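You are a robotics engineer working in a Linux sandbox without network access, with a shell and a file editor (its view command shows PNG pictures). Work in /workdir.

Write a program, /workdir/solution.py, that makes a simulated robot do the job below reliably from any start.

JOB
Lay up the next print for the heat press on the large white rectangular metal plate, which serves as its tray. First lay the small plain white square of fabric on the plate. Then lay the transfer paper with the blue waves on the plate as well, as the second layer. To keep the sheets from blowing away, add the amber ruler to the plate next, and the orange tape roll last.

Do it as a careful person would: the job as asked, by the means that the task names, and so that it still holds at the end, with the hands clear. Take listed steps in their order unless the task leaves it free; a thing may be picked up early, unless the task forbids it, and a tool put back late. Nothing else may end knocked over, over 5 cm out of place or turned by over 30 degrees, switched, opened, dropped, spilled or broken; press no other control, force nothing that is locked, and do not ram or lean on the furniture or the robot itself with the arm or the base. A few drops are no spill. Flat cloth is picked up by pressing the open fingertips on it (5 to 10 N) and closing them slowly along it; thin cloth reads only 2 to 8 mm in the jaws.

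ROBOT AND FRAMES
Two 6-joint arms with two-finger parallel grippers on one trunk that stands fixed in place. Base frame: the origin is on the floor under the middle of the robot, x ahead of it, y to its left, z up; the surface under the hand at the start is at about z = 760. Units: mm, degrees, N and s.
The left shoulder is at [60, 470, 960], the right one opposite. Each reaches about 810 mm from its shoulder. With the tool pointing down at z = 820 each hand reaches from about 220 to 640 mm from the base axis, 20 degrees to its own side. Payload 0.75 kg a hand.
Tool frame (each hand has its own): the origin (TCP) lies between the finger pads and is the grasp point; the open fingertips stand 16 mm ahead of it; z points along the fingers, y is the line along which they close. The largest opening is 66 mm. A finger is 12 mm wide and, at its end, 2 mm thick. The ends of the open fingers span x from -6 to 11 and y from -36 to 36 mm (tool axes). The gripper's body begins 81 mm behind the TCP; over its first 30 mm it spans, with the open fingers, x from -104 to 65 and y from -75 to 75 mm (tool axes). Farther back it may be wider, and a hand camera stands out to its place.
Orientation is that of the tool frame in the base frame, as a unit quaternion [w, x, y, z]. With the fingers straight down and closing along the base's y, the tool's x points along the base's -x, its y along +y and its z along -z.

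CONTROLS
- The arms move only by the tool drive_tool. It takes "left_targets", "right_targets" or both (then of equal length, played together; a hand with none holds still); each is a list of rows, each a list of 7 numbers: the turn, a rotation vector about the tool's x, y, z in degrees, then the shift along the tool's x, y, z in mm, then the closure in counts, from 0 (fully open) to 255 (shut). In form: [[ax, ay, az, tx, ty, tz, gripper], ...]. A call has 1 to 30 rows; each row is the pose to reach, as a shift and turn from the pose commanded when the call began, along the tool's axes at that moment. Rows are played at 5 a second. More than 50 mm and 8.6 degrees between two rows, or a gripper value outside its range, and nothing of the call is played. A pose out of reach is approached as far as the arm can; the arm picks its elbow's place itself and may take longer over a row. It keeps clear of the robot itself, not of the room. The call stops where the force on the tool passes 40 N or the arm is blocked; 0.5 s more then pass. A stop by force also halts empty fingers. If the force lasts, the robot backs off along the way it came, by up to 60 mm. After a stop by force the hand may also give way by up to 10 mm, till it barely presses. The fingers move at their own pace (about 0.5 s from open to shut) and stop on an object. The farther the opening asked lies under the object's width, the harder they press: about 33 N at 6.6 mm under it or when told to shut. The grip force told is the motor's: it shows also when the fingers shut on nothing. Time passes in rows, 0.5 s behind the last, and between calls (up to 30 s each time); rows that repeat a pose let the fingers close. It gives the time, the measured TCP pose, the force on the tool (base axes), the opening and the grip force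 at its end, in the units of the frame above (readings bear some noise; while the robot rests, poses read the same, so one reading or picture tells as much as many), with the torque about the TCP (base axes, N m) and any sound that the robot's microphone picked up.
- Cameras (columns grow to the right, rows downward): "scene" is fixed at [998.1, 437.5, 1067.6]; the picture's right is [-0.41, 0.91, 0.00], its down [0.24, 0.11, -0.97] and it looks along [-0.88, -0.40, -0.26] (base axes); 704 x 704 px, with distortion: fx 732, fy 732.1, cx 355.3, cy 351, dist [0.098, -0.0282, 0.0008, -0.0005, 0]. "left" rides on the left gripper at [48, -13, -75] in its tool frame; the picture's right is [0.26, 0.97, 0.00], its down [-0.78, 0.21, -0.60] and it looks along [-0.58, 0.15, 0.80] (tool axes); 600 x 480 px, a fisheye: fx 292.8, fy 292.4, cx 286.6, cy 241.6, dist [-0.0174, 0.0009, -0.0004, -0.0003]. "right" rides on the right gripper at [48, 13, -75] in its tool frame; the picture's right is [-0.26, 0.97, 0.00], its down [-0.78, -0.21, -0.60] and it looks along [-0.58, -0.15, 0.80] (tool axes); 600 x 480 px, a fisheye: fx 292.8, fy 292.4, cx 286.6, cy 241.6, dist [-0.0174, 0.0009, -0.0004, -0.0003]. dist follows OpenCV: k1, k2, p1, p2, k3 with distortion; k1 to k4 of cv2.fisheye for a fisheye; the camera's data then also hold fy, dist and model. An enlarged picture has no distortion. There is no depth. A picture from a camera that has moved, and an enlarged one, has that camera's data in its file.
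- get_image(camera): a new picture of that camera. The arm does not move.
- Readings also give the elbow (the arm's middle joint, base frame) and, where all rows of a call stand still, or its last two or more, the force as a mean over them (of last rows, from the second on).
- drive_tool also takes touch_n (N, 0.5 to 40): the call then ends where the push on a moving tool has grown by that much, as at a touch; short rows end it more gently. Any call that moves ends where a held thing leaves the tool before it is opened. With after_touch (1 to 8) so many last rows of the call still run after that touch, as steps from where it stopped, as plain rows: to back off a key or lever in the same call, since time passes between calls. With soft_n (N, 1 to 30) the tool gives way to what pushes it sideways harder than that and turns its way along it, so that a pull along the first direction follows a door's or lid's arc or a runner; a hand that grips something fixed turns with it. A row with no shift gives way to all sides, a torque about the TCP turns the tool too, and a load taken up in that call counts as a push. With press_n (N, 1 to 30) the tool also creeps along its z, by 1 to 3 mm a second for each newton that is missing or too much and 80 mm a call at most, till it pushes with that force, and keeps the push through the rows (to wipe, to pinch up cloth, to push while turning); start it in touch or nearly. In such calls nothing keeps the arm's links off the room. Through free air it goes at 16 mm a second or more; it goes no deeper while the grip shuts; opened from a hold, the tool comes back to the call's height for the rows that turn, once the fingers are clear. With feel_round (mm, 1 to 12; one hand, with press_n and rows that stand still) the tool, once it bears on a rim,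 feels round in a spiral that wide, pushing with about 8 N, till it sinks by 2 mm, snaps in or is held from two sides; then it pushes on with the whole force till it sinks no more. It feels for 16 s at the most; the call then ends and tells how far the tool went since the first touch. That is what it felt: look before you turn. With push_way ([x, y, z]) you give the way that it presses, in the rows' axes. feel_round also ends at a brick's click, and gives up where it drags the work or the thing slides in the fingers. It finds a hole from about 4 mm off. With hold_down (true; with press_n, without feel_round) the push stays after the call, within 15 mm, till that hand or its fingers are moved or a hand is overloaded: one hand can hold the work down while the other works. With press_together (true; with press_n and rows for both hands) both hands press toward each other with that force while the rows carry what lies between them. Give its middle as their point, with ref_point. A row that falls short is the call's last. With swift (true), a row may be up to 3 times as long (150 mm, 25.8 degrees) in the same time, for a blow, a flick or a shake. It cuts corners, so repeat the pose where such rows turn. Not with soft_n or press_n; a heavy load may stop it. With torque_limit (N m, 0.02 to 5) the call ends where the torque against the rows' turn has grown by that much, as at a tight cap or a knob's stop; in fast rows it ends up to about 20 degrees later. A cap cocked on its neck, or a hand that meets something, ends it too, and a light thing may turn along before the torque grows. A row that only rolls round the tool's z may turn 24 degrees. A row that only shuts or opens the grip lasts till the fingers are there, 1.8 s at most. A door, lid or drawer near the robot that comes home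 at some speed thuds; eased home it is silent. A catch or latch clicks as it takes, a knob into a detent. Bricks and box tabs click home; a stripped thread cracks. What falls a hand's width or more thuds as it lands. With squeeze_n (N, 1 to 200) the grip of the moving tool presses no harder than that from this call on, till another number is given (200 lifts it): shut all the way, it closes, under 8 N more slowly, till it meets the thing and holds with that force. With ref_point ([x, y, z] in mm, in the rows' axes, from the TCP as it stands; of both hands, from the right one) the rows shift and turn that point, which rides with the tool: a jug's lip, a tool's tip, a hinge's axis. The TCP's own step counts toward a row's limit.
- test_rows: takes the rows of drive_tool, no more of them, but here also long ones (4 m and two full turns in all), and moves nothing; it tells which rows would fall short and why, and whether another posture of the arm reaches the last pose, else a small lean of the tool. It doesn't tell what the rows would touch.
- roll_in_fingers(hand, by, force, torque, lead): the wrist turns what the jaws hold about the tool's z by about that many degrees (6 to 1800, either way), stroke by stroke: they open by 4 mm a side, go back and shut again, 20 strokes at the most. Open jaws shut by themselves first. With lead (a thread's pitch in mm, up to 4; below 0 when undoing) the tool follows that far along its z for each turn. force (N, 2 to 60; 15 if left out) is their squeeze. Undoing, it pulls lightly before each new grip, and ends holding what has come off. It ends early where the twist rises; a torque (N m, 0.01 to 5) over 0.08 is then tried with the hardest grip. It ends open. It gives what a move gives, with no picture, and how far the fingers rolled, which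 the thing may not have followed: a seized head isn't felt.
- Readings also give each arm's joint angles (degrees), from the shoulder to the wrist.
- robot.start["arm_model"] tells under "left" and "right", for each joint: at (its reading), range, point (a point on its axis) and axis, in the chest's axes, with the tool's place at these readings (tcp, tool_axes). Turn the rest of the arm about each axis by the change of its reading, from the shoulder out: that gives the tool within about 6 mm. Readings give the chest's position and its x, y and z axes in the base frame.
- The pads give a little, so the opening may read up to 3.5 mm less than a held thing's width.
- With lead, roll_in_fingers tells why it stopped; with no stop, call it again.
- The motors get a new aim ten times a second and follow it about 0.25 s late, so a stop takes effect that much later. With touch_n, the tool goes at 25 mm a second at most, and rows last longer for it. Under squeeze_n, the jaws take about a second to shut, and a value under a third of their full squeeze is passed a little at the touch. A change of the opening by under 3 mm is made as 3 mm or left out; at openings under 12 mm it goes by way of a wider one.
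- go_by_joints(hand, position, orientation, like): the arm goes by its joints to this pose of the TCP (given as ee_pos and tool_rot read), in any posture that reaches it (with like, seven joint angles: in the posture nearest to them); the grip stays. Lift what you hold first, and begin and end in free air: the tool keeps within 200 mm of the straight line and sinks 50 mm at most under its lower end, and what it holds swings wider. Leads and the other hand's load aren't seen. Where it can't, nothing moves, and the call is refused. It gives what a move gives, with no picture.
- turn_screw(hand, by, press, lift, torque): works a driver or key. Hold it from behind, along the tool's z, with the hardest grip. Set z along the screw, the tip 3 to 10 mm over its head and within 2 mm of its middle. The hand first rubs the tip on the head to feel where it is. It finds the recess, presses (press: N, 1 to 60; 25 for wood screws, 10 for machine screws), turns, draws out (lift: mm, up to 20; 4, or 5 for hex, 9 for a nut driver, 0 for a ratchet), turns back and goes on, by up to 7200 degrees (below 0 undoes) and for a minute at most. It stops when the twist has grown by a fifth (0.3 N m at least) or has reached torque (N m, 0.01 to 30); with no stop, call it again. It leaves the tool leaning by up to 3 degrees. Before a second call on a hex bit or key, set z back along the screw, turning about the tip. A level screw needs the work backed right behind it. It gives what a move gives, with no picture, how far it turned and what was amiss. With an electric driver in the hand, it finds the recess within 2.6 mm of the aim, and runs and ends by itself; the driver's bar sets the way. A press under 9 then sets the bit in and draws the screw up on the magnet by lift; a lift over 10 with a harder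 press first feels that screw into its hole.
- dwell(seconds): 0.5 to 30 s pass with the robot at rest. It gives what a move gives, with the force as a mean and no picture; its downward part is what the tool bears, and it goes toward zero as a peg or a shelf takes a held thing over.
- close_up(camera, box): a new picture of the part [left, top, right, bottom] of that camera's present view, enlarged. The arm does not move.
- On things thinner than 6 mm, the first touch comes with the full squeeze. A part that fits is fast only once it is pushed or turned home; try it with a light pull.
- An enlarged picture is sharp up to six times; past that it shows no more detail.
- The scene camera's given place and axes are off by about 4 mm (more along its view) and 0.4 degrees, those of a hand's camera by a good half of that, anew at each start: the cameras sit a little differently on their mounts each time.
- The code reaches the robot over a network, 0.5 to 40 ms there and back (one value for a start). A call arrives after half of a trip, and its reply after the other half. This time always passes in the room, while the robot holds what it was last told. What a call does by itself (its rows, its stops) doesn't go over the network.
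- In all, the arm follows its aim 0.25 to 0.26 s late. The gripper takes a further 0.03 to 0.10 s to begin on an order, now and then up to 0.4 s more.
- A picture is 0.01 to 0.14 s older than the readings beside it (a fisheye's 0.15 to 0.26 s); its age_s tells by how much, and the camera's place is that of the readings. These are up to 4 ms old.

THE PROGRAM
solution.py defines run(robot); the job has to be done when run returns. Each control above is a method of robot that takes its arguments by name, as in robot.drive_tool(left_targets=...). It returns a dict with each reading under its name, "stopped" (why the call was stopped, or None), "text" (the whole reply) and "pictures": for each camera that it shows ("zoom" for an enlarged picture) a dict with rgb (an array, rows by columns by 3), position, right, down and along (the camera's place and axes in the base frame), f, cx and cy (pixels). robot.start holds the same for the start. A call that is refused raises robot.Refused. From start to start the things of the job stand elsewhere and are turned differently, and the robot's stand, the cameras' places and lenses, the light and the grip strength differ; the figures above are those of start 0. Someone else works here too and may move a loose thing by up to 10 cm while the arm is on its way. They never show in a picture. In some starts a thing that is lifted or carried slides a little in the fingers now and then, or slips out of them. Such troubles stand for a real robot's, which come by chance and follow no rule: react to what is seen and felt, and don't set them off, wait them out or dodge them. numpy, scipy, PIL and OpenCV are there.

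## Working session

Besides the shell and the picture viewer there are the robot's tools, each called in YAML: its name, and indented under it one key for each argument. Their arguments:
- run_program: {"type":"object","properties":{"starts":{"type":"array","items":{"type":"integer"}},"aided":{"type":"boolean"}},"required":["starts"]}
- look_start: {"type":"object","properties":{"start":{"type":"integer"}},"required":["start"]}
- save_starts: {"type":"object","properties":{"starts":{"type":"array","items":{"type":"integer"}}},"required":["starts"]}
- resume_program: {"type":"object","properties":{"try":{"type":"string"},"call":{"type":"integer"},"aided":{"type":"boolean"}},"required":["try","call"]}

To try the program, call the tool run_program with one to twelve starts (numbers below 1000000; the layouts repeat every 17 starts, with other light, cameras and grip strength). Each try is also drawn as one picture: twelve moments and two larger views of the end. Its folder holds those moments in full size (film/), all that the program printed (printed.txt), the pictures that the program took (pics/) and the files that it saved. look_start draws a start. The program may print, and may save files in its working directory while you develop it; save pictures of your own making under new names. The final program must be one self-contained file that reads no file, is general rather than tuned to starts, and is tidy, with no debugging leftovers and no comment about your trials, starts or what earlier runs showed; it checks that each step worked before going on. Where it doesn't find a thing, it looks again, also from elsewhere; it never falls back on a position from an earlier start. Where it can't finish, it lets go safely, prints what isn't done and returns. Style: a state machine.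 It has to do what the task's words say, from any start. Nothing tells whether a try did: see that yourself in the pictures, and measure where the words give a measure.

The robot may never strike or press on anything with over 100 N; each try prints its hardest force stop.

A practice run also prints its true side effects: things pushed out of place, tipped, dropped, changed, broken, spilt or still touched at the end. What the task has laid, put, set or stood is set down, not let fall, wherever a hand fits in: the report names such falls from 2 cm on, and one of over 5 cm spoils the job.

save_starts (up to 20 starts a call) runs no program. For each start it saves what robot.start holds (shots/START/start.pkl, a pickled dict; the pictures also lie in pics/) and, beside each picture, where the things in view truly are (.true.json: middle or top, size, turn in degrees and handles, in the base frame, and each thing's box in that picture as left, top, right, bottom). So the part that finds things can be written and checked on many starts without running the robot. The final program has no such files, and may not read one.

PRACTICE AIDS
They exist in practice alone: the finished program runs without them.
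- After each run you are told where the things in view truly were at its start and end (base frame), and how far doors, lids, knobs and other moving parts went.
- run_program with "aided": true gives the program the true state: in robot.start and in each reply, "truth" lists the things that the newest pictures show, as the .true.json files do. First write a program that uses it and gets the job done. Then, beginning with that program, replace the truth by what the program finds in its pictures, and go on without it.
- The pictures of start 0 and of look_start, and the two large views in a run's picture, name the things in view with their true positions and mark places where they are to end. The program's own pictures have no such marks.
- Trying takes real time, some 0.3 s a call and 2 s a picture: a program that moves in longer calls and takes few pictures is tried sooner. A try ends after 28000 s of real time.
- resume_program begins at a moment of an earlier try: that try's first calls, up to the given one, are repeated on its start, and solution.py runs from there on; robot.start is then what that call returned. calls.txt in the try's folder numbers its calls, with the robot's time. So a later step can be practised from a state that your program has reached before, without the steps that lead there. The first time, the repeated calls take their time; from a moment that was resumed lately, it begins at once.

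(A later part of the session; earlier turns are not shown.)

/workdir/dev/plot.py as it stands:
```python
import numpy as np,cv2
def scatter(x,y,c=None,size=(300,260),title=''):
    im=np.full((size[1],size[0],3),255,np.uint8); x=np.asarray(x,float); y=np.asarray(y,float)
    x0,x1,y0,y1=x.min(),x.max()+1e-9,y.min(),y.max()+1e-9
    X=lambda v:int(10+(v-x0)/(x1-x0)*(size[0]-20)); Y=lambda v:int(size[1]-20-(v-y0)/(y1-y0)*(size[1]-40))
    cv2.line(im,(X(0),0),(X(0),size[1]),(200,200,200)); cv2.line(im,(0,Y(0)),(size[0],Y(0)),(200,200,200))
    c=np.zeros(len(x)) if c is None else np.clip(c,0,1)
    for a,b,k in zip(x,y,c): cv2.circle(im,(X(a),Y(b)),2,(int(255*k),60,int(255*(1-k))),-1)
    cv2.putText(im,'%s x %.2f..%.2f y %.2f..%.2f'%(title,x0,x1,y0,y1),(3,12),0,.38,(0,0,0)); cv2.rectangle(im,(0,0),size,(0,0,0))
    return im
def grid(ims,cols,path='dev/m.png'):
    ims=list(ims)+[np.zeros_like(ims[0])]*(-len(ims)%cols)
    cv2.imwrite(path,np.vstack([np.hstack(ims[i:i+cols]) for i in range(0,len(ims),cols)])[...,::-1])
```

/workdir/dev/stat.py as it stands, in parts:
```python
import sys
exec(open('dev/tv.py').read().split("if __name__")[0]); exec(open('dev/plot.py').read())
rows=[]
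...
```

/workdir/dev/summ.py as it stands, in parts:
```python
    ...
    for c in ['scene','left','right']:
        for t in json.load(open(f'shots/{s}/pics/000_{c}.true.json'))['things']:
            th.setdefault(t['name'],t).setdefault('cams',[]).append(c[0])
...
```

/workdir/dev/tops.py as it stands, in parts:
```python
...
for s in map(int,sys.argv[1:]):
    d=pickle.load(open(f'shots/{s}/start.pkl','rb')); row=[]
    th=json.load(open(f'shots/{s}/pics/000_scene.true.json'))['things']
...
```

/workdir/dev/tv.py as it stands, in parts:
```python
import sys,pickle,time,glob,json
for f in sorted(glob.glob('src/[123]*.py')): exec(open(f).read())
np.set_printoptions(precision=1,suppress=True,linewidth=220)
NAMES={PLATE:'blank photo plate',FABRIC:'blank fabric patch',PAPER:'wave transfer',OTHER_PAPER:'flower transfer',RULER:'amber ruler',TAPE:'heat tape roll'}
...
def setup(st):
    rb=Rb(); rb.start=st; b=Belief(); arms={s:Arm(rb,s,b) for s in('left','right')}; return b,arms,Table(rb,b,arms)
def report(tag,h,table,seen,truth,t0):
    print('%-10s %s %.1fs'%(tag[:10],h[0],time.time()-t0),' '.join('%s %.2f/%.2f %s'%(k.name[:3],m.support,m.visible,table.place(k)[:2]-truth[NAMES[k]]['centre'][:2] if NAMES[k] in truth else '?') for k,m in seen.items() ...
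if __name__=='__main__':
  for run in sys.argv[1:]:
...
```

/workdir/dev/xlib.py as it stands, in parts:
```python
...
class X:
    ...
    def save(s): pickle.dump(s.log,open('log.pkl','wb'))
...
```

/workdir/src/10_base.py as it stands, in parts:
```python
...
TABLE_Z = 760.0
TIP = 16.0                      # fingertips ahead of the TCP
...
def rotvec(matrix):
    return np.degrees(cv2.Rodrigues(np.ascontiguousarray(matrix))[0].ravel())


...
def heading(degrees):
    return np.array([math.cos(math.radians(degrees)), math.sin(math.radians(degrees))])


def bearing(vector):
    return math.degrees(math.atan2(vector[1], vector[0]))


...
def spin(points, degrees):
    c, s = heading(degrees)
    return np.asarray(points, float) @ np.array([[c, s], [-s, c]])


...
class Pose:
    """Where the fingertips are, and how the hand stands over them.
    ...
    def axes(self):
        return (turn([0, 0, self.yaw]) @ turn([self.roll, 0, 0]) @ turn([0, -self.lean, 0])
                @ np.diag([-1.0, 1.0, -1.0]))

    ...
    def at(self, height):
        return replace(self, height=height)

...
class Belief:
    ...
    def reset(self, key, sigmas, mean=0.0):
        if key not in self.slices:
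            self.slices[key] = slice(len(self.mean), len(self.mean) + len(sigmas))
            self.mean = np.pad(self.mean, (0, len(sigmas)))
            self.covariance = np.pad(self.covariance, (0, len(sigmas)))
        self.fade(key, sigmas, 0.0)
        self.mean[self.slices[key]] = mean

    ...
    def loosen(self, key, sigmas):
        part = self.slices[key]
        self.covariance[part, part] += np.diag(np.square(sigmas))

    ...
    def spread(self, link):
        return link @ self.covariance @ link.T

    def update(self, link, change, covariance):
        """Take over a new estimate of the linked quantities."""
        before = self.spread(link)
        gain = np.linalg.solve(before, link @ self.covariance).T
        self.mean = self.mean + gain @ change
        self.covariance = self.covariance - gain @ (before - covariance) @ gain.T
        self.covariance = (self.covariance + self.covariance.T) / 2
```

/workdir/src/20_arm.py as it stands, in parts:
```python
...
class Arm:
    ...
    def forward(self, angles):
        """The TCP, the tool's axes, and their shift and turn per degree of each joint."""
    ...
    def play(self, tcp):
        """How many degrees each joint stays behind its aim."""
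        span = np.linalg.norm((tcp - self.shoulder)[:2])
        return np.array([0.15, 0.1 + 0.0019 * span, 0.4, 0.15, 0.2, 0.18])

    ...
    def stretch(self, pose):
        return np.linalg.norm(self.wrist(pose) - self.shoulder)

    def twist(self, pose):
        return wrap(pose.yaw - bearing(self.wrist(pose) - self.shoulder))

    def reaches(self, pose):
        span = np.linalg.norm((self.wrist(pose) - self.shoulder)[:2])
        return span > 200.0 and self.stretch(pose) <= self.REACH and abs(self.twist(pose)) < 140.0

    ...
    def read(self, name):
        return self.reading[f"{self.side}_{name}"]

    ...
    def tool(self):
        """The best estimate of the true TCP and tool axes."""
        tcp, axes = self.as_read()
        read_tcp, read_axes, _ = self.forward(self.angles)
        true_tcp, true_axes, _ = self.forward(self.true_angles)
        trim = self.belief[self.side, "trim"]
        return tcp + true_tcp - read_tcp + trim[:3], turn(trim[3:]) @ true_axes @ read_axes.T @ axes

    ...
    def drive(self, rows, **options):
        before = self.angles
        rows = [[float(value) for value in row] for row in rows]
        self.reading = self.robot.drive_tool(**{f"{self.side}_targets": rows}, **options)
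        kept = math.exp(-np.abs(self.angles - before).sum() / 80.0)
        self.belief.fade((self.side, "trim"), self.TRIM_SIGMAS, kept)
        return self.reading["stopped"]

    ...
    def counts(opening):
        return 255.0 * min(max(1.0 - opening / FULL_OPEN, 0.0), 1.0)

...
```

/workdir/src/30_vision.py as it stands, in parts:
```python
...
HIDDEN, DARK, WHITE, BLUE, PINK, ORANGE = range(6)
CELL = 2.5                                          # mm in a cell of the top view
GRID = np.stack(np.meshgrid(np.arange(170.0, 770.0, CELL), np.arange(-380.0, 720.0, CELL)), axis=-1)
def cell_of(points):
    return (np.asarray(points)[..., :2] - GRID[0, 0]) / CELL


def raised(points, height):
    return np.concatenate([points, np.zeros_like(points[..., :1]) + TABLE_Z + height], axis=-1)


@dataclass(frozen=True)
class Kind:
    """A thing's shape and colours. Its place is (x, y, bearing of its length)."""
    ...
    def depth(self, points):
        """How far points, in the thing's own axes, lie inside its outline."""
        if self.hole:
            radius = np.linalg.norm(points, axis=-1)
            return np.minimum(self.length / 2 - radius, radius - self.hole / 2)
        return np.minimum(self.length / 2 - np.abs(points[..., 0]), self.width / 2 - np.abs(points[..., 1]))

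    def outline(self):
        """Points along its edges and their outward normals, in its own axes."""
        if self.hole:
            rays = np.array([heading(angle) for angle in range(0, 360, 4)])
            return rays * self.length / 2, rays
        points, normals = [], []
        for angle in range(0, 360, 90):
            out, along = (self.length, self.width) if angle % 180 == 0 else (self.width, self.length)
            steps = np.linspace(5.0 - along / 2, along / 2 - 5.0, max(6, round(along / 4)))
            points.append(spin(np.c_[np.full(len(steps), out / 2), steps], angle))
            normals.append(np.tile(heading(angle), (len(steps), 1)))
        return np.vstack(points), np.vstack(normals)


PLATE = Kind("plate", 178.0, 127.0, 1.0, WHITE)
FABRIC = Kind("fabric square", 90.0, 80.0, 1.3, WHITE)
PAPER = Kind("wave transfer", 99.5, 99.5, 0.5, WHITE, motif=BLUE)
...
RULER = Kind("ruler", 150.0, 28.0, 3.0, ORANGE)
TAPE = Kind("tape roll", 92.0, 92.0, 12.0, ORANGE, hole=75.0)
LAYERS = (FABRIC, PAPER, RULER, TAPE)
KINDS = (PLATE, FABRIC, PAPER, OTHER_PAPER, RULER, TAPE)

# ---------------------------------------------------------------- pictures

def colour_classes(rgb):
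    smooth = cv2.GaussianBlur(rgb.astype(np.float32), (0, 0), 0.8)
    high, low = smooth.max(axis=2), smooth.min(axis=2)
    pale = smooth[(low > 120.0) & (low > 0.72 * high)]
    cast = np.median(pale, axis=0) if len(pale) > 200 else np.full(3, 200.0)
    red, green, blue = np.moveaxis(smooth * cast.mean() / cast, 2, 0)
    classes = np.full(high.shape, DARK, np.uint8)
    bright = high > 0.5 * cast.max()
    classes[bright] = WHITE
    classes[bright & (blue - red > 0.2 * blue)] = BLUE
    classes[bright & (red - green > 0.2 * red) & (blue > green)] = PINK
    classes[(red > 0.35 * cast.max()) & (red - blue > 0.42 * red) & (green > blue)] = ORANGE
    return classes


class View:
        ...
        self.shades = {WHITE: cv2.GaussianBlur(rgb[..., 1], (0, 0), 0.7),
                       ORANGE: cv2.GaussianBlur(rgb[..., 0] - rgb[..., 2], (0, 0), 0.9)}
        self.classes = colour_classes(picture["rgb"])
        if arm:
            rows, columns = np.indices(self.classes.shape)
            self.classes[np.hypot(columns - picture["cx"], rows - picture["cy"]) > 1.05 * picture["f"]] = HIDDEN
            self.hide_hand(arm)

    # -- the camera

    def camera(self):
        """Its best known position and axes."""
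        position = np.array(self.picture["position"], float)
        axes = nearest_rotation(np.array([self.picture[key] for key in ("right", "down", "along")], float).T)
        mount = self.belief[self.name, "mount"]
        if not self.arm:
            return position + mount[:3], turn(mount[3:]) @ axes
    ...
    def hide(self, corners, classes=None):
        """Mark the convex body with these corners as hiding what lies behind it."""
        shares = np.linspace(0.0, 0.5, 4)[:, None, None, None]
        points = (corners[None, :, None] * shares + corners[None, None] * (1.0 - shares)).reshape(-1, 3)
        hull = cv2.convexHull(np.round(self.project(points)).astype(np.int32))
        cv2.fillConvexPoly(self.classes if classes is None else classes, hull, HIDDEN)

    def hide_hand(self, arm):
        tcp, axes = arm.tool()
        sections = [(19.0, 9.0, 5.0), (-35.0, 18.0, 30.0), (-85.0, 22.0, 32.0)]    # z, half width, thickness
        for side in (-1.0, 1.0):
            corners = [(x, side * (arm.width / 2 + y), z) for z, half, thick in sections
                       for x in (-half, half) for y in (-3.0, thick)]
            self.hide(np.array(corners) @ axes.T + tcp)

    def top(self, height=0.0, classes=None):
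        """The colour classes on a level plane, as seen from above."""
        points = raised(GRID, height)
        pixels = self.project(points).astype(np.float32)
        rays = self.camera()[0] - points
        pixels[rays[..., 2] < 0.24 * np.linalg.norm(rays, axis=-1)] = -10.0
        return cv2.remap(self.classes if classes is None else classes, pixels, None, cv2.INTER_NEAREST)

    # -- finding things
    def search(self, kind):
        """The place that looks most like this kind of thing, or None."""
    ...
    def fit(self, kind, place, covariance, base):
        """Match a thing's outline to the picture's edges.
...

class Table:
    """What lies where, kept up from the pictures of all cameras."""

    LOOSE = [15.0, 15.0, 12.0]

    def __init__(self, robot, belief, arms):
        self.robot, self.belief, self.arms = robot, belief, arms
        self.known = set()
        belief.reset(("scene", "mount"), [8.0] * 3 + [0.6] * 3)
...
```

```bash
cd /workdir; python - <<'E'
s=open('src/20_arm.py').read()
s+='''
    # -- contact

    def press(self, force, opening=None, rows=8, roll=0.0):
        """Bear on what lies under the fingertips, while the fingers go to a new opening."""
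        start = self.opening
        self.opening = start if opening is None else opening
        tilt = roll * self.tool()[1].T @ np.r_[heading(self.pose.yaw), 0.0]
        openings = np.r_[np.linspace(start, self.opening, rows + 1)[1:], self.opening, self.opening]
        stopped = self.drive([[*tilt, 0.0, 0.0, 0.0, self.counts(width)] for width in openings],
                             press_n=force, ref_point=[0.0, 0.0, TIP])
        self.slack[1:3] = 0.0 if stopped else 1.0 + force / 8.0
        return stopped

    def ease(self, opening=None):
        """Take the push off the fingertips and leave them where they are, then set the opening."""
        tcp = self.tool()[0]
        origin, origin_axes, _ = self.forward(self.angles + self.play(tcp) * self.slack)
        aim, aim_axes, _ = self.forward(self.angles)
        row = np.r_[rotvec(origin_axes.T @ aim_axes), origin_axes.T @ (aim - origin)]
        before, self.opening = self.opening, self.opening if opening is None else opening
        self.slack = np.zeros(6)
        return self.drive([[*row, self.counts(width)] for width in [before] * 2 + [self.opening] * 4])
'''
open('src/20_arm.py','w').write(s)

s=open('src/30_vision.py').read()
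a=s.index('def colour_classes'); b=s.index('    # -- the camera')
s=s[:a]+'''def colour_classes(rgb, white):
    red, green, blue = np.moveaxis(rgb / white, 2, 0)
    classes = np.full(red.shape, DARK, np.uint8)
    bright = np.maximum(red, blue) > 0.6
    classes[bright] = WHITE
    classes[bright & (blue - red > 0.25 * blue)] = BLUE
    classes[bright & (red - green > 0.2 * red) & (blue > green)] = PINK
    classes[(red > 0.35) & (red - blue > 0.42 * red) & (green > blue)] = ORANGE
    return classes


class View:
    """One picture, with what is known of the camera that took it."""

    def __init__(self, name, picture, belief, arm=None):
        self.name, self.picture, self.belief, self.arm = name, picture, belief, arm
        rgb = cv2.GaussianBlur(picture["rgb"].astype(np.float32), (0, 0), 0.8)
        self.shades = {WHITE: rgb[..., 1], ORANGE: rgb[..., 0] - rgb[..., 2]}
        on_table = self.top(0.0, rgb)[GRID[..., 0] > 240.0]
        pale = on_table[on_table.min(axis=1) > np.maximum(160.0, 0.75 * on_table.max(axis=1))]
        self.classes = colour_classes(rgb, np.median(pale, axis=0) if len(pale) > 100 else 230.0)
        if arm:
            rows, columns = np.indices(self.classes.shape)
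            self.classes[np.hypot(columns - picture["cx"], rows - picture["cy"]) > 1.05 * picture["f"]] = HIDDEN
            self.hide_hand(arm)

'''+s[b:]
s=s.replace('''    def top(self, height=0.0, classes=None):
        """The colour classes on a level plane, as seen from above."""''','''    def top(self, height=0.0, image=None):
        """The colour classes, or another image, on a level plane as seen from above."""''')
s=s.replace("return cv2.remap(self.classes if classes is None else classes, pixels, None, cv2.INTER_NEAREST)","return cv2.remap(self.classes if image is None else image, pixels, None, cv2.INTER_NEAREST)")
s=s.replace('''            self.hide(np.array(corners) @ axes.T + tcp)

''','''            self.hide(np.array(corners) @ axes.T + tcp)

    def without(self, bodies):
        """The colour classes with these bodies blanked out."""
        classes = self.classes.copy()
        for corners in bodies:
            self.hide(corners, classes)
        return classes

''')
s=s.replace('''    def outline(self):''','''    def body(self, place, margin, low, high):
        """The corners of a convex body round it."""
        if self.hole:
            corners = np.array([heading(angle) for angle in range(0, 360, 30)]) * (self.length / 2 + margin + 1.0)
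        else:
            corners = np.array([[1, 1], [1, -1], [-1, -1], [-1, 1]]) * (np.array([self.length, self.width]) / 2 + margin)
        return np.vstack([raised(to_base(corners, place), height) for height in (low, high)])

    def outline(self):''')
s=s.replace('''@dataclass(frozen=True)
class Kind:''','''def to_base(points, place):
    return spin(points, place[2]) + place[:2]


def to_own(points, place):
    return spin(np.asarray(points)[..., :2] - place[:2], -place[2])


@dataclass(frozen=True)
class Kind:''')
s=s[:s.index('class Table:')].rstrip()+'\n'
open('src/30_vision.py','w').write(s)
E
cat > src/40_table.py <<'E'


# ---------------------------------------------------------------- the table

class Table:
    """What lies where, kept up from the pictures of all cameras."""

    LOOSE = np.array([15.0, 15.0, 12.0])            # doubt in the place of a thing that was just found
    CLUTTER_HEIGHT = 56.0                           # taken for anything that is not a known thing
    SHELF_X, SHELF_HEIGHT = 205.0, 78.0             # the robot's own stand

    def __init__(self, robot, belief, arms):
        self.robot, self.belief, self.arms = robot, belief, arms
        self.known = set()                          # things whose place holds
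        self.laid = []                              # things on the plate, from the bottom up
        self.clutter = np.zeros(GRID.shape[:2])     # evidence of other things
        self.clutter_distance = np.full(GRID.shape[:2], 1000.0)
        self.view = None
        belief.reset(("scene", "mount"), [8.0] * 3 + [0.6] * 3)
        for side in arms:
            belief.reset((side, "mount"), [2.0] * 3 + [0.22] * 3)
        for kind in KINDS:
            belief.reset(kind, self.LOOSE, [400.0, 150.0, 0.0])

    def place(self, kind):
        return self.belief[kind].copy()

    def expect(self, kind, place):
        self.belief.reset(kind, self.LOOSE / 2, place)
        self.known.add(kind)

    def look(self, camera):
        return self.study(camera, self.robot.get_image(camera=camera)["pictures"][camera])

    def study(self, camera, picture):
        """Bring the things' places up to date from a picture. Returns those that it shows."""
        view = self.view = View(camera, picture, self.belief, self.arms.get(camera))
        loads = [arm.load for arm in self.arms.values()]
        if view.arm and view.arm.load:
            view.hide(self.load_body(view.arm))
        free = [kind for kind in KINDS if kind not in loads and not (kind in self.laid and kind.colour == WHITE)]
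        seen = [kind for kind in sorted(free, key=lambda kind: kind not in self.known) if self.locate(view, kind)]
        if view.arm and seen and not any(loads) and self.known.issuperset((PLATE, *LAYERS)):
            self.note_clutter(view)
        return seen

    @staticmethod
    def load_body(arm):
        pose, kind = arm.pose, arm.load
        if kind.colour == WHITE:
            return kind.body(arm.load_place, 4.0, max(pose.height - 50.0, 0.0), pose.height)
        return kind.body(arm.load_place, 4.0, pose.height - 3.0, pose.height + kind.thickness + 3.0)

    def locate(self, view, kind):
        """Follow a thing from its known place, or find it anew. Returns whether it was seen."""
        base = 2.5 if kind in self.laid else 0.0
        camera_link = view.camera_link()
        link = np.vstack([camera_link, self.belief.link({kind: np.eye(3)})])
        tracked = None
        if kind in self.known:
            self.belief.loosen(kind, [0.3, 0.3, 0.2])
            tracked = view.fit(kind, self.place(kind), self.belief.spread(link), base)
        match = tracked if tracked and tracked.quality > 0.7 and tracked.support > 0.2 else None
        if not tracked or tracked.quality < 0.9:
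            guess = view.search(kind)
            if guess is not None:
                free = np.pad(self.belief.spread(camera_link), (0, 3)) + np.diag(np.r_[np.zeros(6), self.LOOSE ** 2])
                fresh = view.fit(kind, guess, free, base)
                if fresh.quality > 0.8 and fresh.support > max(0.6, tracked.support + 0.1 if tracked else 0.0):
                    self.belief.reset(kind, self.LOOSE, guess)
                    self.known.add(kind)
                    match = fresh
        if match:
            self.belief.update(link, match.change, match.covariance)
        elif tracked and tracked.visible > 0.4 and view.arm:
            self.known.discard(kind)
        return match is not None

    def note_clutter(self, view):
        """Whatever else is bright, half way up its height, counts as an obstacle."""
        bodies = [kind.body(self.place(kind), 5.0, 0.0, kind.thickness + 3.0) for kind in self.known]
        top = view.top(self.CLUTTER_HEIGHT / 2, view.without(bodies))
        foreign = ((top == WHITE) | (top == BLUE)) & (GRID[..., 0] > 250.0)
        self.clutter = np.clip(self.clutter + foreign - 2.0 * (top == DARK), -2.0, 3.0)
        solid = cv2.morphologyEx((self.clutter > 0).astype(np.uint8), cv2.MORPH_OPEN, np.ones((4, 4)))
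        self.clutter_distance = CELL * cv2.distanceTransform(1 - solid, cv2.DIST_L2, 3)

    def clearance(self, points, ignore):
        """The least level distance from these points to anything that stands as high as they do."""
        heights = points[:, 2] - TABLE_Z
        distance = map_coordinates(self.clutter_distance, cell_of(points).T[::-1], order=1, mode="nearest")
        gaps = [distance[heights < self.CLUTTER_HEIGHT], points[heights < self.SHELF_HEIGHT, 0] - self.SHELF_X]
        for kind in self.known.difference(ignore):
            gaps.append(-kind.depth(to_own(points[heights < kind.thickness + 5.0], self.place(kind))))
        return np.concatenate(gaps).min(initial=100.0)
E
cat > src/50_plan.py <<'E'


# ---------------------------------------------------------------- planning

@dataclass(frozen=True)
class Grip:
    """How the hand stands on a thing, in the thing's own axes."""
    taken: tuple                # the fingertips' middle as they come down
    held: tuple                 # and once they have shut
    yaw: float
    opening: float
    roll: float = 0.0
    cost: float = 0.0

    def pick(self, place, lean):
        return Pose(*to_base(self.taken, place), 0.0, place[2] + self.yaw, lean, self.roll)

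    def put(self, place, lean):
        return Pose(*to_base(self.held, place), 0.0, place[2] + self.yaw, lean)

    def place_held(self, pose):
        yaw = pose.yaw - self.yaw
        return np.r_[pose.xy - spin(self.held, yaw), yaw]


PAPER_FOLD = 30.0               # of the paper's edge is gathered between the fingers
PAPER_OPENING = 44.0
FABRIC_OPENING = 28.0


def grips(kind):
    if kind is FABRIC:
        return [Grip((0.0, 0.0), (0.0, 0.0), yaw, FABRIC_OPENING, cost=0.0 if yaw % 180 else 0.5)
                for yaw in range(0, 360, 90)]
    if kind is PAPER:
        # One finger stands on the paper and the other, a little lower, on the table beside it.
        inner = PAPER.length / 2 - PAPER_FOLD
        return [Grip(tuple((inner + PAPER_OPENING / 2) * heading(side)), tuple(inner * heading(side)),
                     side - 90.0 * way, PAPER_OPENING, roll=-0.6 * way)
                for side in range(0, 360, 90) for way in (-1, 1)]
    if kind is RULER:
        return [Grip((along, 0.0), (along, 0.0), yaw, opening, cost=(along / 25.0) ** 2 + (48.0 - opening) / 10.0)
                for along in (0.0, -20.0, 20.0, -40.0, 40.0) for yaw in (0.0, 180.0) for opening in (48.0, 39.0)]
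    wall = (TAPE.length + TAPE.hole) / 4
    return [Grip(tuple(wall * heading(side)), tuple(wall * heading(side)), side - 90.0 * way, 32.0)
            for side in range(0, 360, 20) for way in (-1, 1)]


def berths(kind, table):
    """The places on the plate where a thing may lie, in the plate's axes."""
    if kind is RULER:
        return [(0.0, side * 47.0, yaw) for side in (-1, 1) for yaw in (0.0, 180.0)]
    if kind is TAPE:
        ruler = to_own(table.place(RULER), table.place(PLATE))[1]
        room = np.clip(abs(ruler) - RULER.width / 2, 27.0, 40.0)
        return [(0.0, math.copysign((PLATE.width / 2 - room) / 2, -ruler), yaw) for yaw in range(0, 360, 20)]
    return [(0.0, 0.0, yaw) for yaw in range(0, 360, 90)]


def hand_points(pose, opening):
    """Points on the outside of the fingers and on the underside of the gripper's body."""
    fingers = [(x, side * (opening / 2 + y), z) for z, half, thick in
               [(16.0, 6.0, 2.0), (4.0, 9.0, 8.0), (-15.0, 13.0, 17.0), (-38.0, 18.0, 28.0)]
               for x in (-half, half) for y in (0.0, thick) for side in (-1, 1)]
    body = [(x, y, -81.0) for x in (-104.0, 0.0, 65.0) for y in (-75.0, 0.0, 75.0)]
    return np.array(fingers + body) @ pose.axes.T + pose.tcp


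@dataclass(frozen=True)
class Plan:
    kind: Kind
    arm: Arm
    grip: Grip
    berth: tuple
    pick_lean: float
    put_lean: float

    def pick(self, table):
        return self.grip.pick(table.place(self.kind), self.pick_lean)

    def target(self, table):
        plate = table.place(PLATE)
        return np.r_[to_base(self.berth[:2], plate), plate[2] + self.berth[2]]

    def put(self, table):
        return self.grip.put(self.target(table), self.put_lean)


def crowding(gap, wanted):
    return 20.0 * max(0.0, 1.0 - gap / wanted) ** 2


def strain(arm, pose):
    """What it costs to work in a pose."""
    if not arm.reaches(pose.at(0.0)) or not arm.reaches(pose.at(60.0)):
        return math.inf
    return (max(0.0, arm.stretch(pose) - 565.0) / 30.0) ** 2 + (arm.twist(pose) / 110.0) ** 4


def pick_cost(plan, table):
    pose, sheet = plan.pick(table), plan.kind.colour == WHITE
    cost = strain(plan.arm, pose)
    if cost < math.inf:
        cost += (pose.lean / 15.0) ** 2 + plan.grip.cost
        cost += crowding(table.clearance(hand_points(pose, plan.grip.opening), [plan.kind]), 6.0)
        if sheet:
            cost += 0.5 * math.sin(math.radians(plan.arm.twist(pose))) ** 2
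    return cost


def put_cost(plan, table):
    pose = plan.put(table)
    cost = strain(plan.arm, pose)
    if cost < math.inf:
        cost += (pose.lean / 25.0) ** 2 + ((plan.put_lean - plan.pick_lean) / 20.0) ** 2
        under = [PLATE, FABRIC, PAPER, plan.kind]
        cost += crowding(table.clearance(hand_points(pose, plan.grip.opening), under), 6.0)
        body = plan.kind.body(plan.target(table), 0.0, 10.0, 10.0)
        cost += crowding(table.clearance(body, under + [RULER]), 15.0)
        if plan.kind is FABRIC and plan.berth[2] % 180:
            cost += 0.3
    return cost


def best_berth(plan, table):
    """The cheapest way to set down what a plan picks up, and its cost."""
    leans = range(0, 46, 5) if plan.kind.colour == WHITE else [plan.pick_lean]
    options = [replace(plan, berth=berth, put_lean=lean) for berth in berths(plan.kind, table) for lean in leans]
    return min(((put_cost(option, table), option) for option in options), key=lambda pair: pair[0])


def make_plan(kind, table, arms):
    picks = [Plan(kind, arm, grip, (0.0, 0.0, 0.0), lean, lean)
             for arm in arms for grip in grips(kind) for lean in range(0, 36, 5)]
    lowest, best = math.inf, None
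    for cost, pick in sorted(((pick_cost(pick, table), pick) for pick in picks), key=lambda pair: pair[0]):
        if cost >= lowest:
            break
        rest, plan = best_berth(pick, table)
        if cost + rest < lowest:
            lowest, best = cost + rest, plan
    return best


def lookout(arm, point, height, yaw=None):
    """A pose from which the arm's camera has a spot of the table in the open part of its picture."""
    yaw = 0.7 * bearing(point - arm.shoulder[:2]) if yaw is None else yaw
    for lean in range(0, 41, 4):
        ahead = (height + 91.0) * math.tan(math.radians(lean + 8.0)) - 48.0 - 1.5 * lean
        pose = Pose(*(point - ahead * heading(yaw)), height, yaw, lean)
        if pose.x > 260.0 and arm.reaches(pose):
            return pose
    return None
E
cat > /tmp/p.py <<'E'
import sys
exec(open('dev/tv.py').read().split("if __name__")[0])
for f in ['src/40_table.py','src/50_plan.py']: exec(open(f).read())
for s in range(17):
    st=pickle.load(open(f'shots/{s}/start.pkl','rb')); truth={t['name']:t for c in('scene','left','right') for t in json.load(open(f'shots/{s}/pics/000_{c}.true.json'))['things']}
    b,arms,table=setup(st)
    for c in('right','left','scene'): table.study(c,st['pictures'][c])
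    out='%2d found %s'%(s,''.join(k.name[0] if k in table.known else '-' for k in KINDS)); err=max(np.linalg.norm(table.place(k)[:2]-truth[NAMES[k]]['centre'][:2]) for k in table.known)
    out+=' err %4.1f'%err
    for k,y in((PLATE,90),(FABRIC,-86),(PAPER,-95),(RULER,0),(TAPE,0)): t=truth[NAMES[k]]; table.expect(k,[*t['centre'][:2],t.get('yaw',0)+y])
    for k in LAYERS:
        t0=time.time(); p=make_plan(k,table,arms.values()); a=p.arm
        out+=' | %s %s l%2d/%2d tw%4d/%4d s%d/%d %.1fs'%(k.name[:3],a.side[0],p.pick_lean,p.put_lean,a.twist(p.pick(table)),a.twist(p.put(table)),a.stretch(p.pick(table)),a.stretch(p.put(table)),time.time()-t0)
        table.expect(k,p.target(table))
    print(out)
E
python /tmp/p.py
```

```text
 0 found pfwort err  1.9 | fab r l10/25 tw -39/  45 s474/583 0.1s | wav r l 5/20 tw  29/  42 s381/582 0.2s | rul l l 0/ 0 tw -63/  62 s433/407 0.1s | tap l l 0/ 0 tw   3/   1 s319/462 0.2s
 1 found pfw-rt err  9.3 | fab r l15/35 tw -44/ -43 s567/594 0.1s | wav l l 0/ 0 tw -32/ -18 s572/475 0.1s | rul l l 0/ 0 tw   8/  66 s377/438 0.1s | tap l l 0/ 0 tw  -6/  -5 s312/498 0.2s
 2 found pfw--t err  2.2 | fab r l15/40 tw -41/  49 s530/592 0.1s | wav l l10/10 tw -32/ -48 s584/577 0.2s | rul l l 5/ 5 tw -66/  40 s571/571 0.1s | tap l l 5/ 5 tw   5/ -66 s501/581 0.3s
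 3 found pfwo-t err  6.8 | fab l l30/20 tw -42/ -69 s583/351 0.1s | wav l l 0/ 0 tw -32/  33 s572/393 0.1s | rul l l 0/ 0 tw  42/ -55 s388/343 0.1s | tap l l 0/ 0 tw   5/   3 s269/391 0.2s
 4 found pfw-rt err  4.5 | fab r l 0/ 0 tw -36/  61 s503/563 0.0s | wav r l 0/ 0 tw  27/ -30 s398/572 0.1s | rul l l 0/ 0 tw  62/ -89 s427/483 0.1s | tap l l 0/ 0 tw   4/  -4 s274/547 0.1s
 5 found pfw--t err  4.5 | fab r l15/25 tw -44/  24 s567/586 0.1s | wav l l 0/ 0 tw -32/  41 s572/497 0.1s | rul l l 0/ 0 tw -45/  34 s380/456 0.1s | tap l l 0/ 0 tw  -6/  -4 s376/489 0.2s
 6 found pfw-rt err  4.3 | fab r l10/20 tw -43/  11 s580/578 0.0s | wav l l 0/ 0 tw -32/  33 s572/488 0.1s | rul l l 0/ 0 tw -53/  26 s488/454 0.1s | tap l l 0/ 0 tw   1/   8 s339/490 0.2s
 7 found pfw-rt err  7.9 | fab l l15/10 tw -35/  30 s589/423 0.1s | wav l l 0/ 0 tw -28/  30 s550/466 0.1s | rul l l 0/ 0 tw -30/  23 s377/435 0.1s | tap l l 0/ 0 tw  26/   5 s226/465 0.1s
 8 found pfwort err  4.2 | fab r l 5/20 tw -42/  39 s523/580 0.1s | wav l l 5/ 5 tw -27/ -41 s580/533 0.1s | rul l l 0/ 0 tw -60/  45 s507/526 0.1s | tap l l 0/ 0 tw  -7/ -16 s397/558 0.2s
 9 found pfwort err  5.3 | fab r l 5/20 tw -42/  30 s523/579 0.1s | wav l l 5/ 5 tw -27/  41 s580/563 0.1s | rul l l 0/ 0 tw  42/  34 s393/536 0.1s | tap l l 0/ 0 tw  44/ -26 s347/555 0.2s
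10 found pfw-rt err  2.9 | fab r l 5/20 tw -38/  40 s559/590 0.1s | wav l l10/ 5 tw -32/ -42 s584/544 0.2s | rul l l 0/ 0 tw   4/  43 s444/537 0.1s | tap l l 0/ 0 tw  -8/ -38 s467/555 0.2s
11 found pfw-rt err  8.2 | fab r l 5/15 tw -38/  37 s488/585 0.1s | wav r l 5/15 tw  29/  36 s381/573 0.2s | rul l l 0/ 0 tw  57/  45 s409/528 0.1s | tap l l 0/ 0 tw   6/ -16 s306/560 0.2s
12 found pfw-rt err  7.2 | fab r l10/30 tw -39/ -45 s544/584 0.1s | wav l l10/ 5 tw -32/ -30 s584/555 0.1s | rul l l10/10 tw -70/  61 s590/511 0.1s | tap l l 0/ 0 tw  -2/ -47 s474/562 0.2s
13 found pfwort err  4.9 | fab l l15/10 tw -35/  33 s589/425 0.1s | wav l l 0/ 0 tw -28/  33 s550/467 0.1s | rul l l 0/ 0 tw -24/  25 s310/434 0.1s | tap l l 0/ 0 tw  -1/   7 s275/468 0.2s
14 found pfw-rt err 487.3 | fab r l 5/15 tw -38/  44 s488/585 0.1s | wav r l 5/15 tw  29/  43 s381/571 0.2s | rul l l 5/ 5 tw -59/  46 s560/579 0.1s | tap l l10/10 tw   1/ -39 s436/582 0.3s
15 found pfw-rt err 12.2 | fab r l 0/ 0 tw -36/ -80 s503/554 0.1s | wav r l 0/ 0 tw  27/   7 s398/550 0.1s | rul l l 0/ 0 tw  33/ -44 s454/486 0.1s | tap l l 0/ 0 tw   1/  -3 s271/533 0.2s
16 found pfw-rt err  6.0 | fab r l 0/ 0 tw -33/ -65 s542/552 0.1s | wav r l 0/ 0 tw  33/  22 s427/544 0.1s | rul l l 0/ 0 tw -72/ -33 s471/525 0.1s | tap l l 0/ 0 tw  -2/  26 s375/510 0.2s
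```

```bash
cd /workdir; sed -i "s/src\/\[123\]\*.py/src\/[1-5]*.py/" dev/tv.py; python dev/tv.py shots/15 shots/14
```

```text
== shots/15Traceback (most recent call last):
  File "/workdir/dev/tv.py", line 30, in <module>
    t0=time.time(); view,seen=table.study(h,pic); report(tag,h,table,seen,truth,t0); ims.append(cv2.resize(draw(view,table,seen),(400,320)))
                    ^^^^^^^^^
ValueError: too many values to unpack (expected 2)
```

View /workdir/dev/m.png

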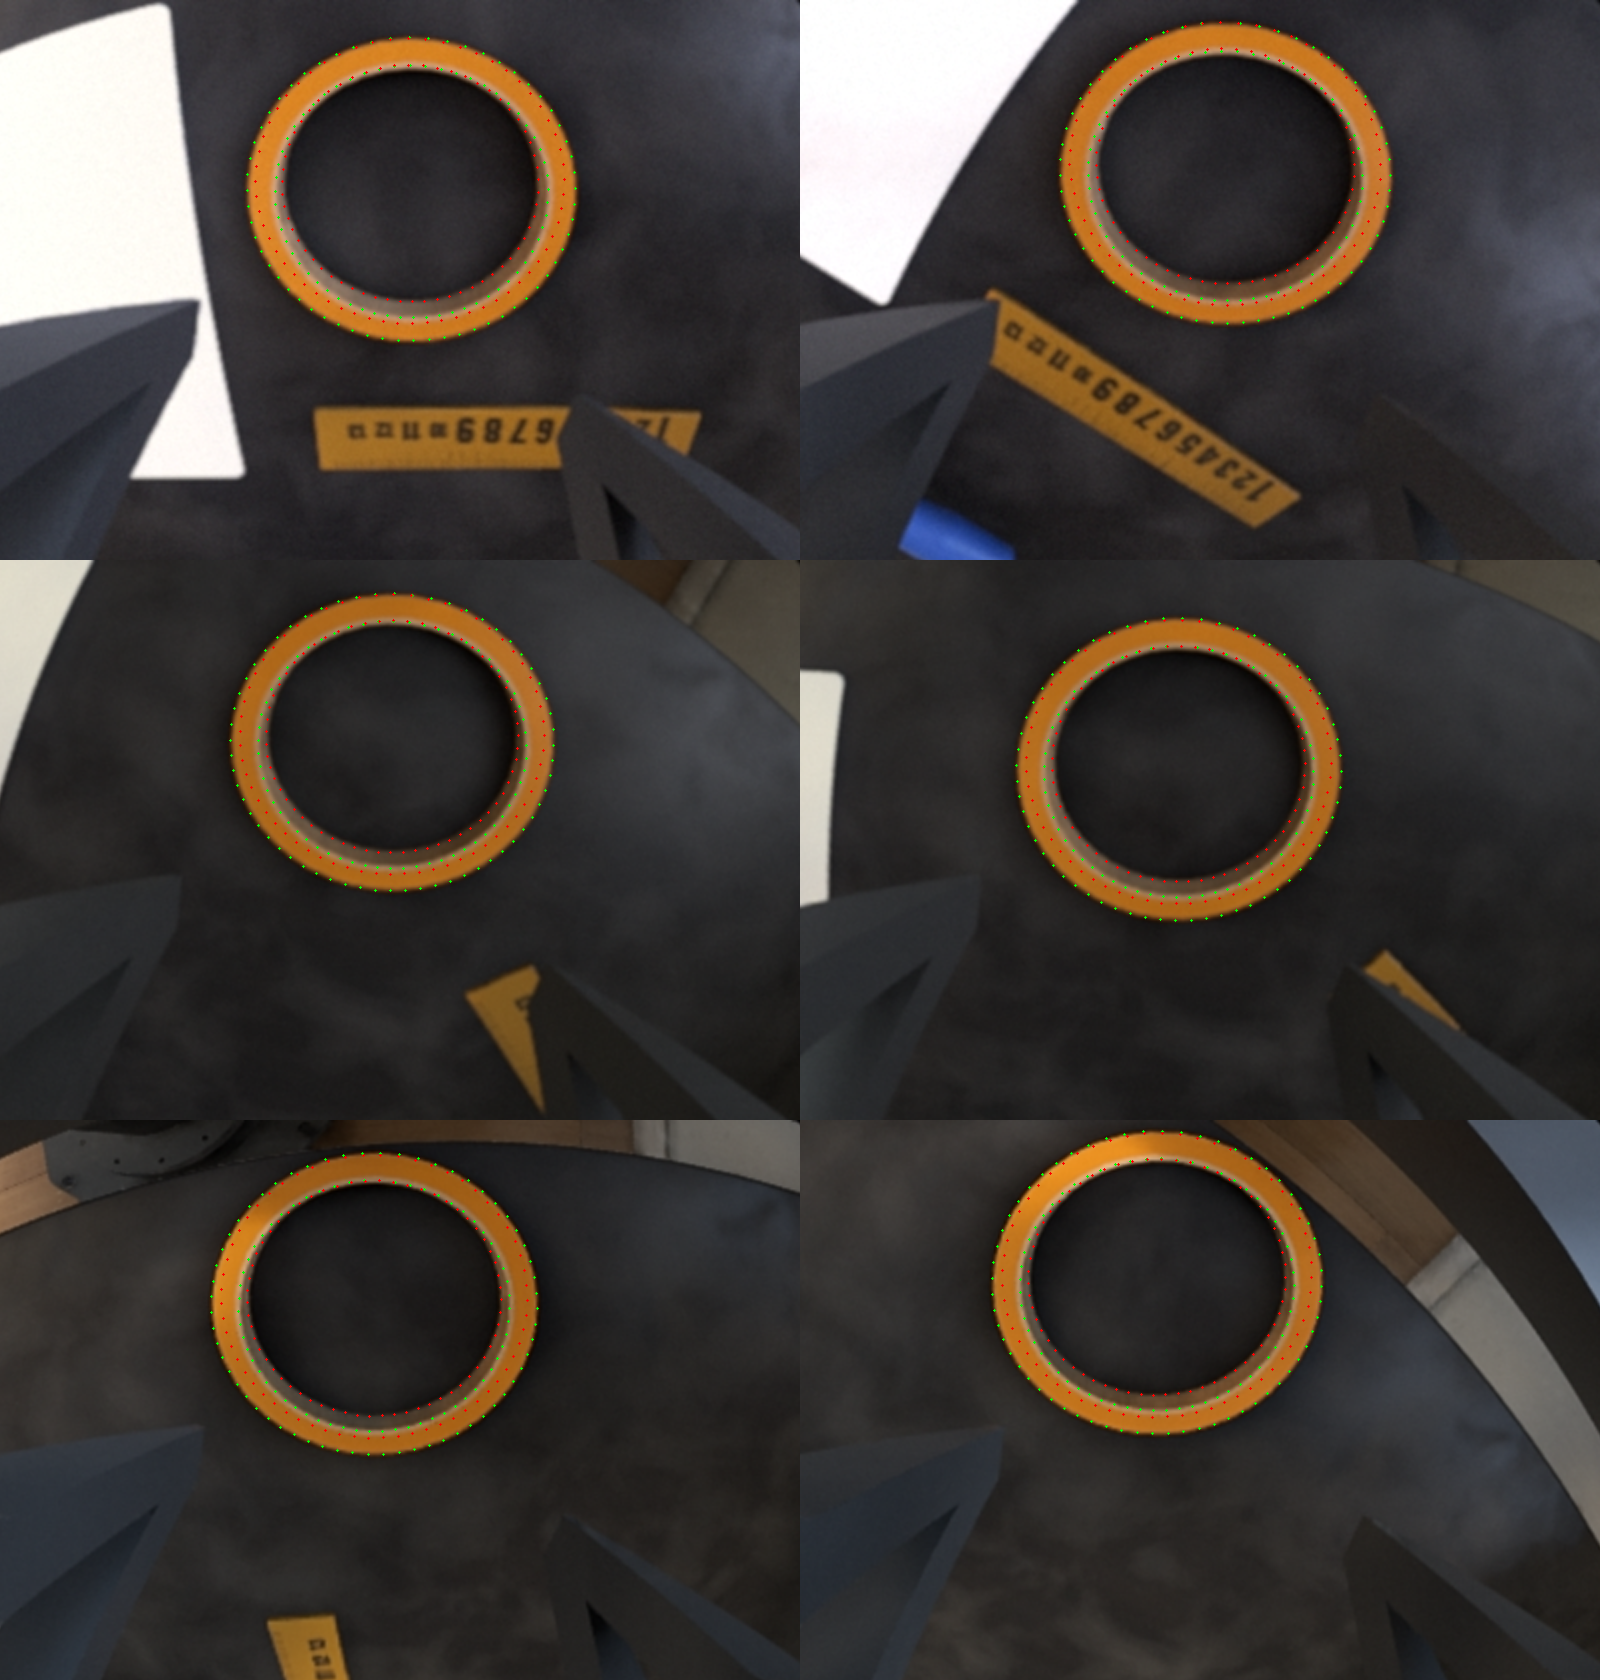

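```bash
cd /workdir; python - <<'E'
s=open('dev/tv.py').read()
s=s.replace("view,seen=table.study(h,pic);","seen=table.study(h,pic); view=table.view;")
s=s.replace("'%s %.2f/%.2f %s'%(k.name[:3],m.support,m.visible,table.place(k)[:2]-truth[NAMES[k]]['centre'][:2] if NAMES[k] in truth else '?') for k,m in seen.items()","'%s %s'%(k.name[:3],table.place(k)[:2]-truth[NAMES[k]]['centre'][:2] if NAMES[k] in truth else '?') for k in seen")
open('dev/tv.py','w').write(s)
E
python dev/tv.py shots/15 shots/14 && python -c "
from PIL import Image; im=Image.open('dev/m.png'); im.crop((0,0,1200,320)).save('dev/m.png')"
```

```text
== shots/15
start      r 1.7s pla [-3.4  7.8] fab [ 4.4 13.5] wav [4.3 8. ] rul [-13.3  16.1] | unknown ['oth', 'tap']
start      l 0.1s pla [-5.6  1.9] fab [2.8 7.9] wav [3.  1.8] rul [-17.    9.1] tap [-20.   -0.9] | unknown ['oth']
start      s 0.4s pla [-8.5  4.5] fab [-5.2  4. ] wav [-5.6  2.4] tap [-11.2   4.9] | unknown ['oth']
left [-1.  -0.1  0.1  1.6  3.4 -2.8] [-2.04, 1.81, -1.98, 0.05, 0.13, 0.0] [1.84, 1.86, 1.76, 0.22, 0.22, 0.22]
right [-0.2 -0.7  0.9  3.4 -1.3  2.4] [1.05, -2.42, -1.19, -0.09, -0.03, 0.05] [1.88, 1.8, 1.82, 0.22, 0.22, 0.22]
== shots/14
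start      r 1.3s fab [0.1 3. ] wav [0.1 3.1] tap [0.8 4.3] | unknown ['pla', 'oth', 'rul']
start      l 0.8s fab [-0.1  0.3] wav [0.  0.6] tap [-0.2 -0. ] rul [0.1 0.6] | unknown ['pla', 'oth']
start      s 0.8s fab [-0.5  0.7] wav [-0.2  0.7] rul [-365.1 -322.7] pla [-0.6  0.3] | unknown ['oth']
left [-0.7 -0.   0.2  1.3  0.8  0.3] [0.18, 0.3, -0.1, 0.02, 0.01, -0.01] [1.91, 1.87, 1.9, 0.22, 0.22, 0.22]
right [-0.1 -0.1 -0.   0.4  0.2  0.1] [0.01, -0.15, -0.04, -0.0, 0.0, 0.0] [1.91, 1.9, 1.92, 0.22, 0.22, 0.22]
```

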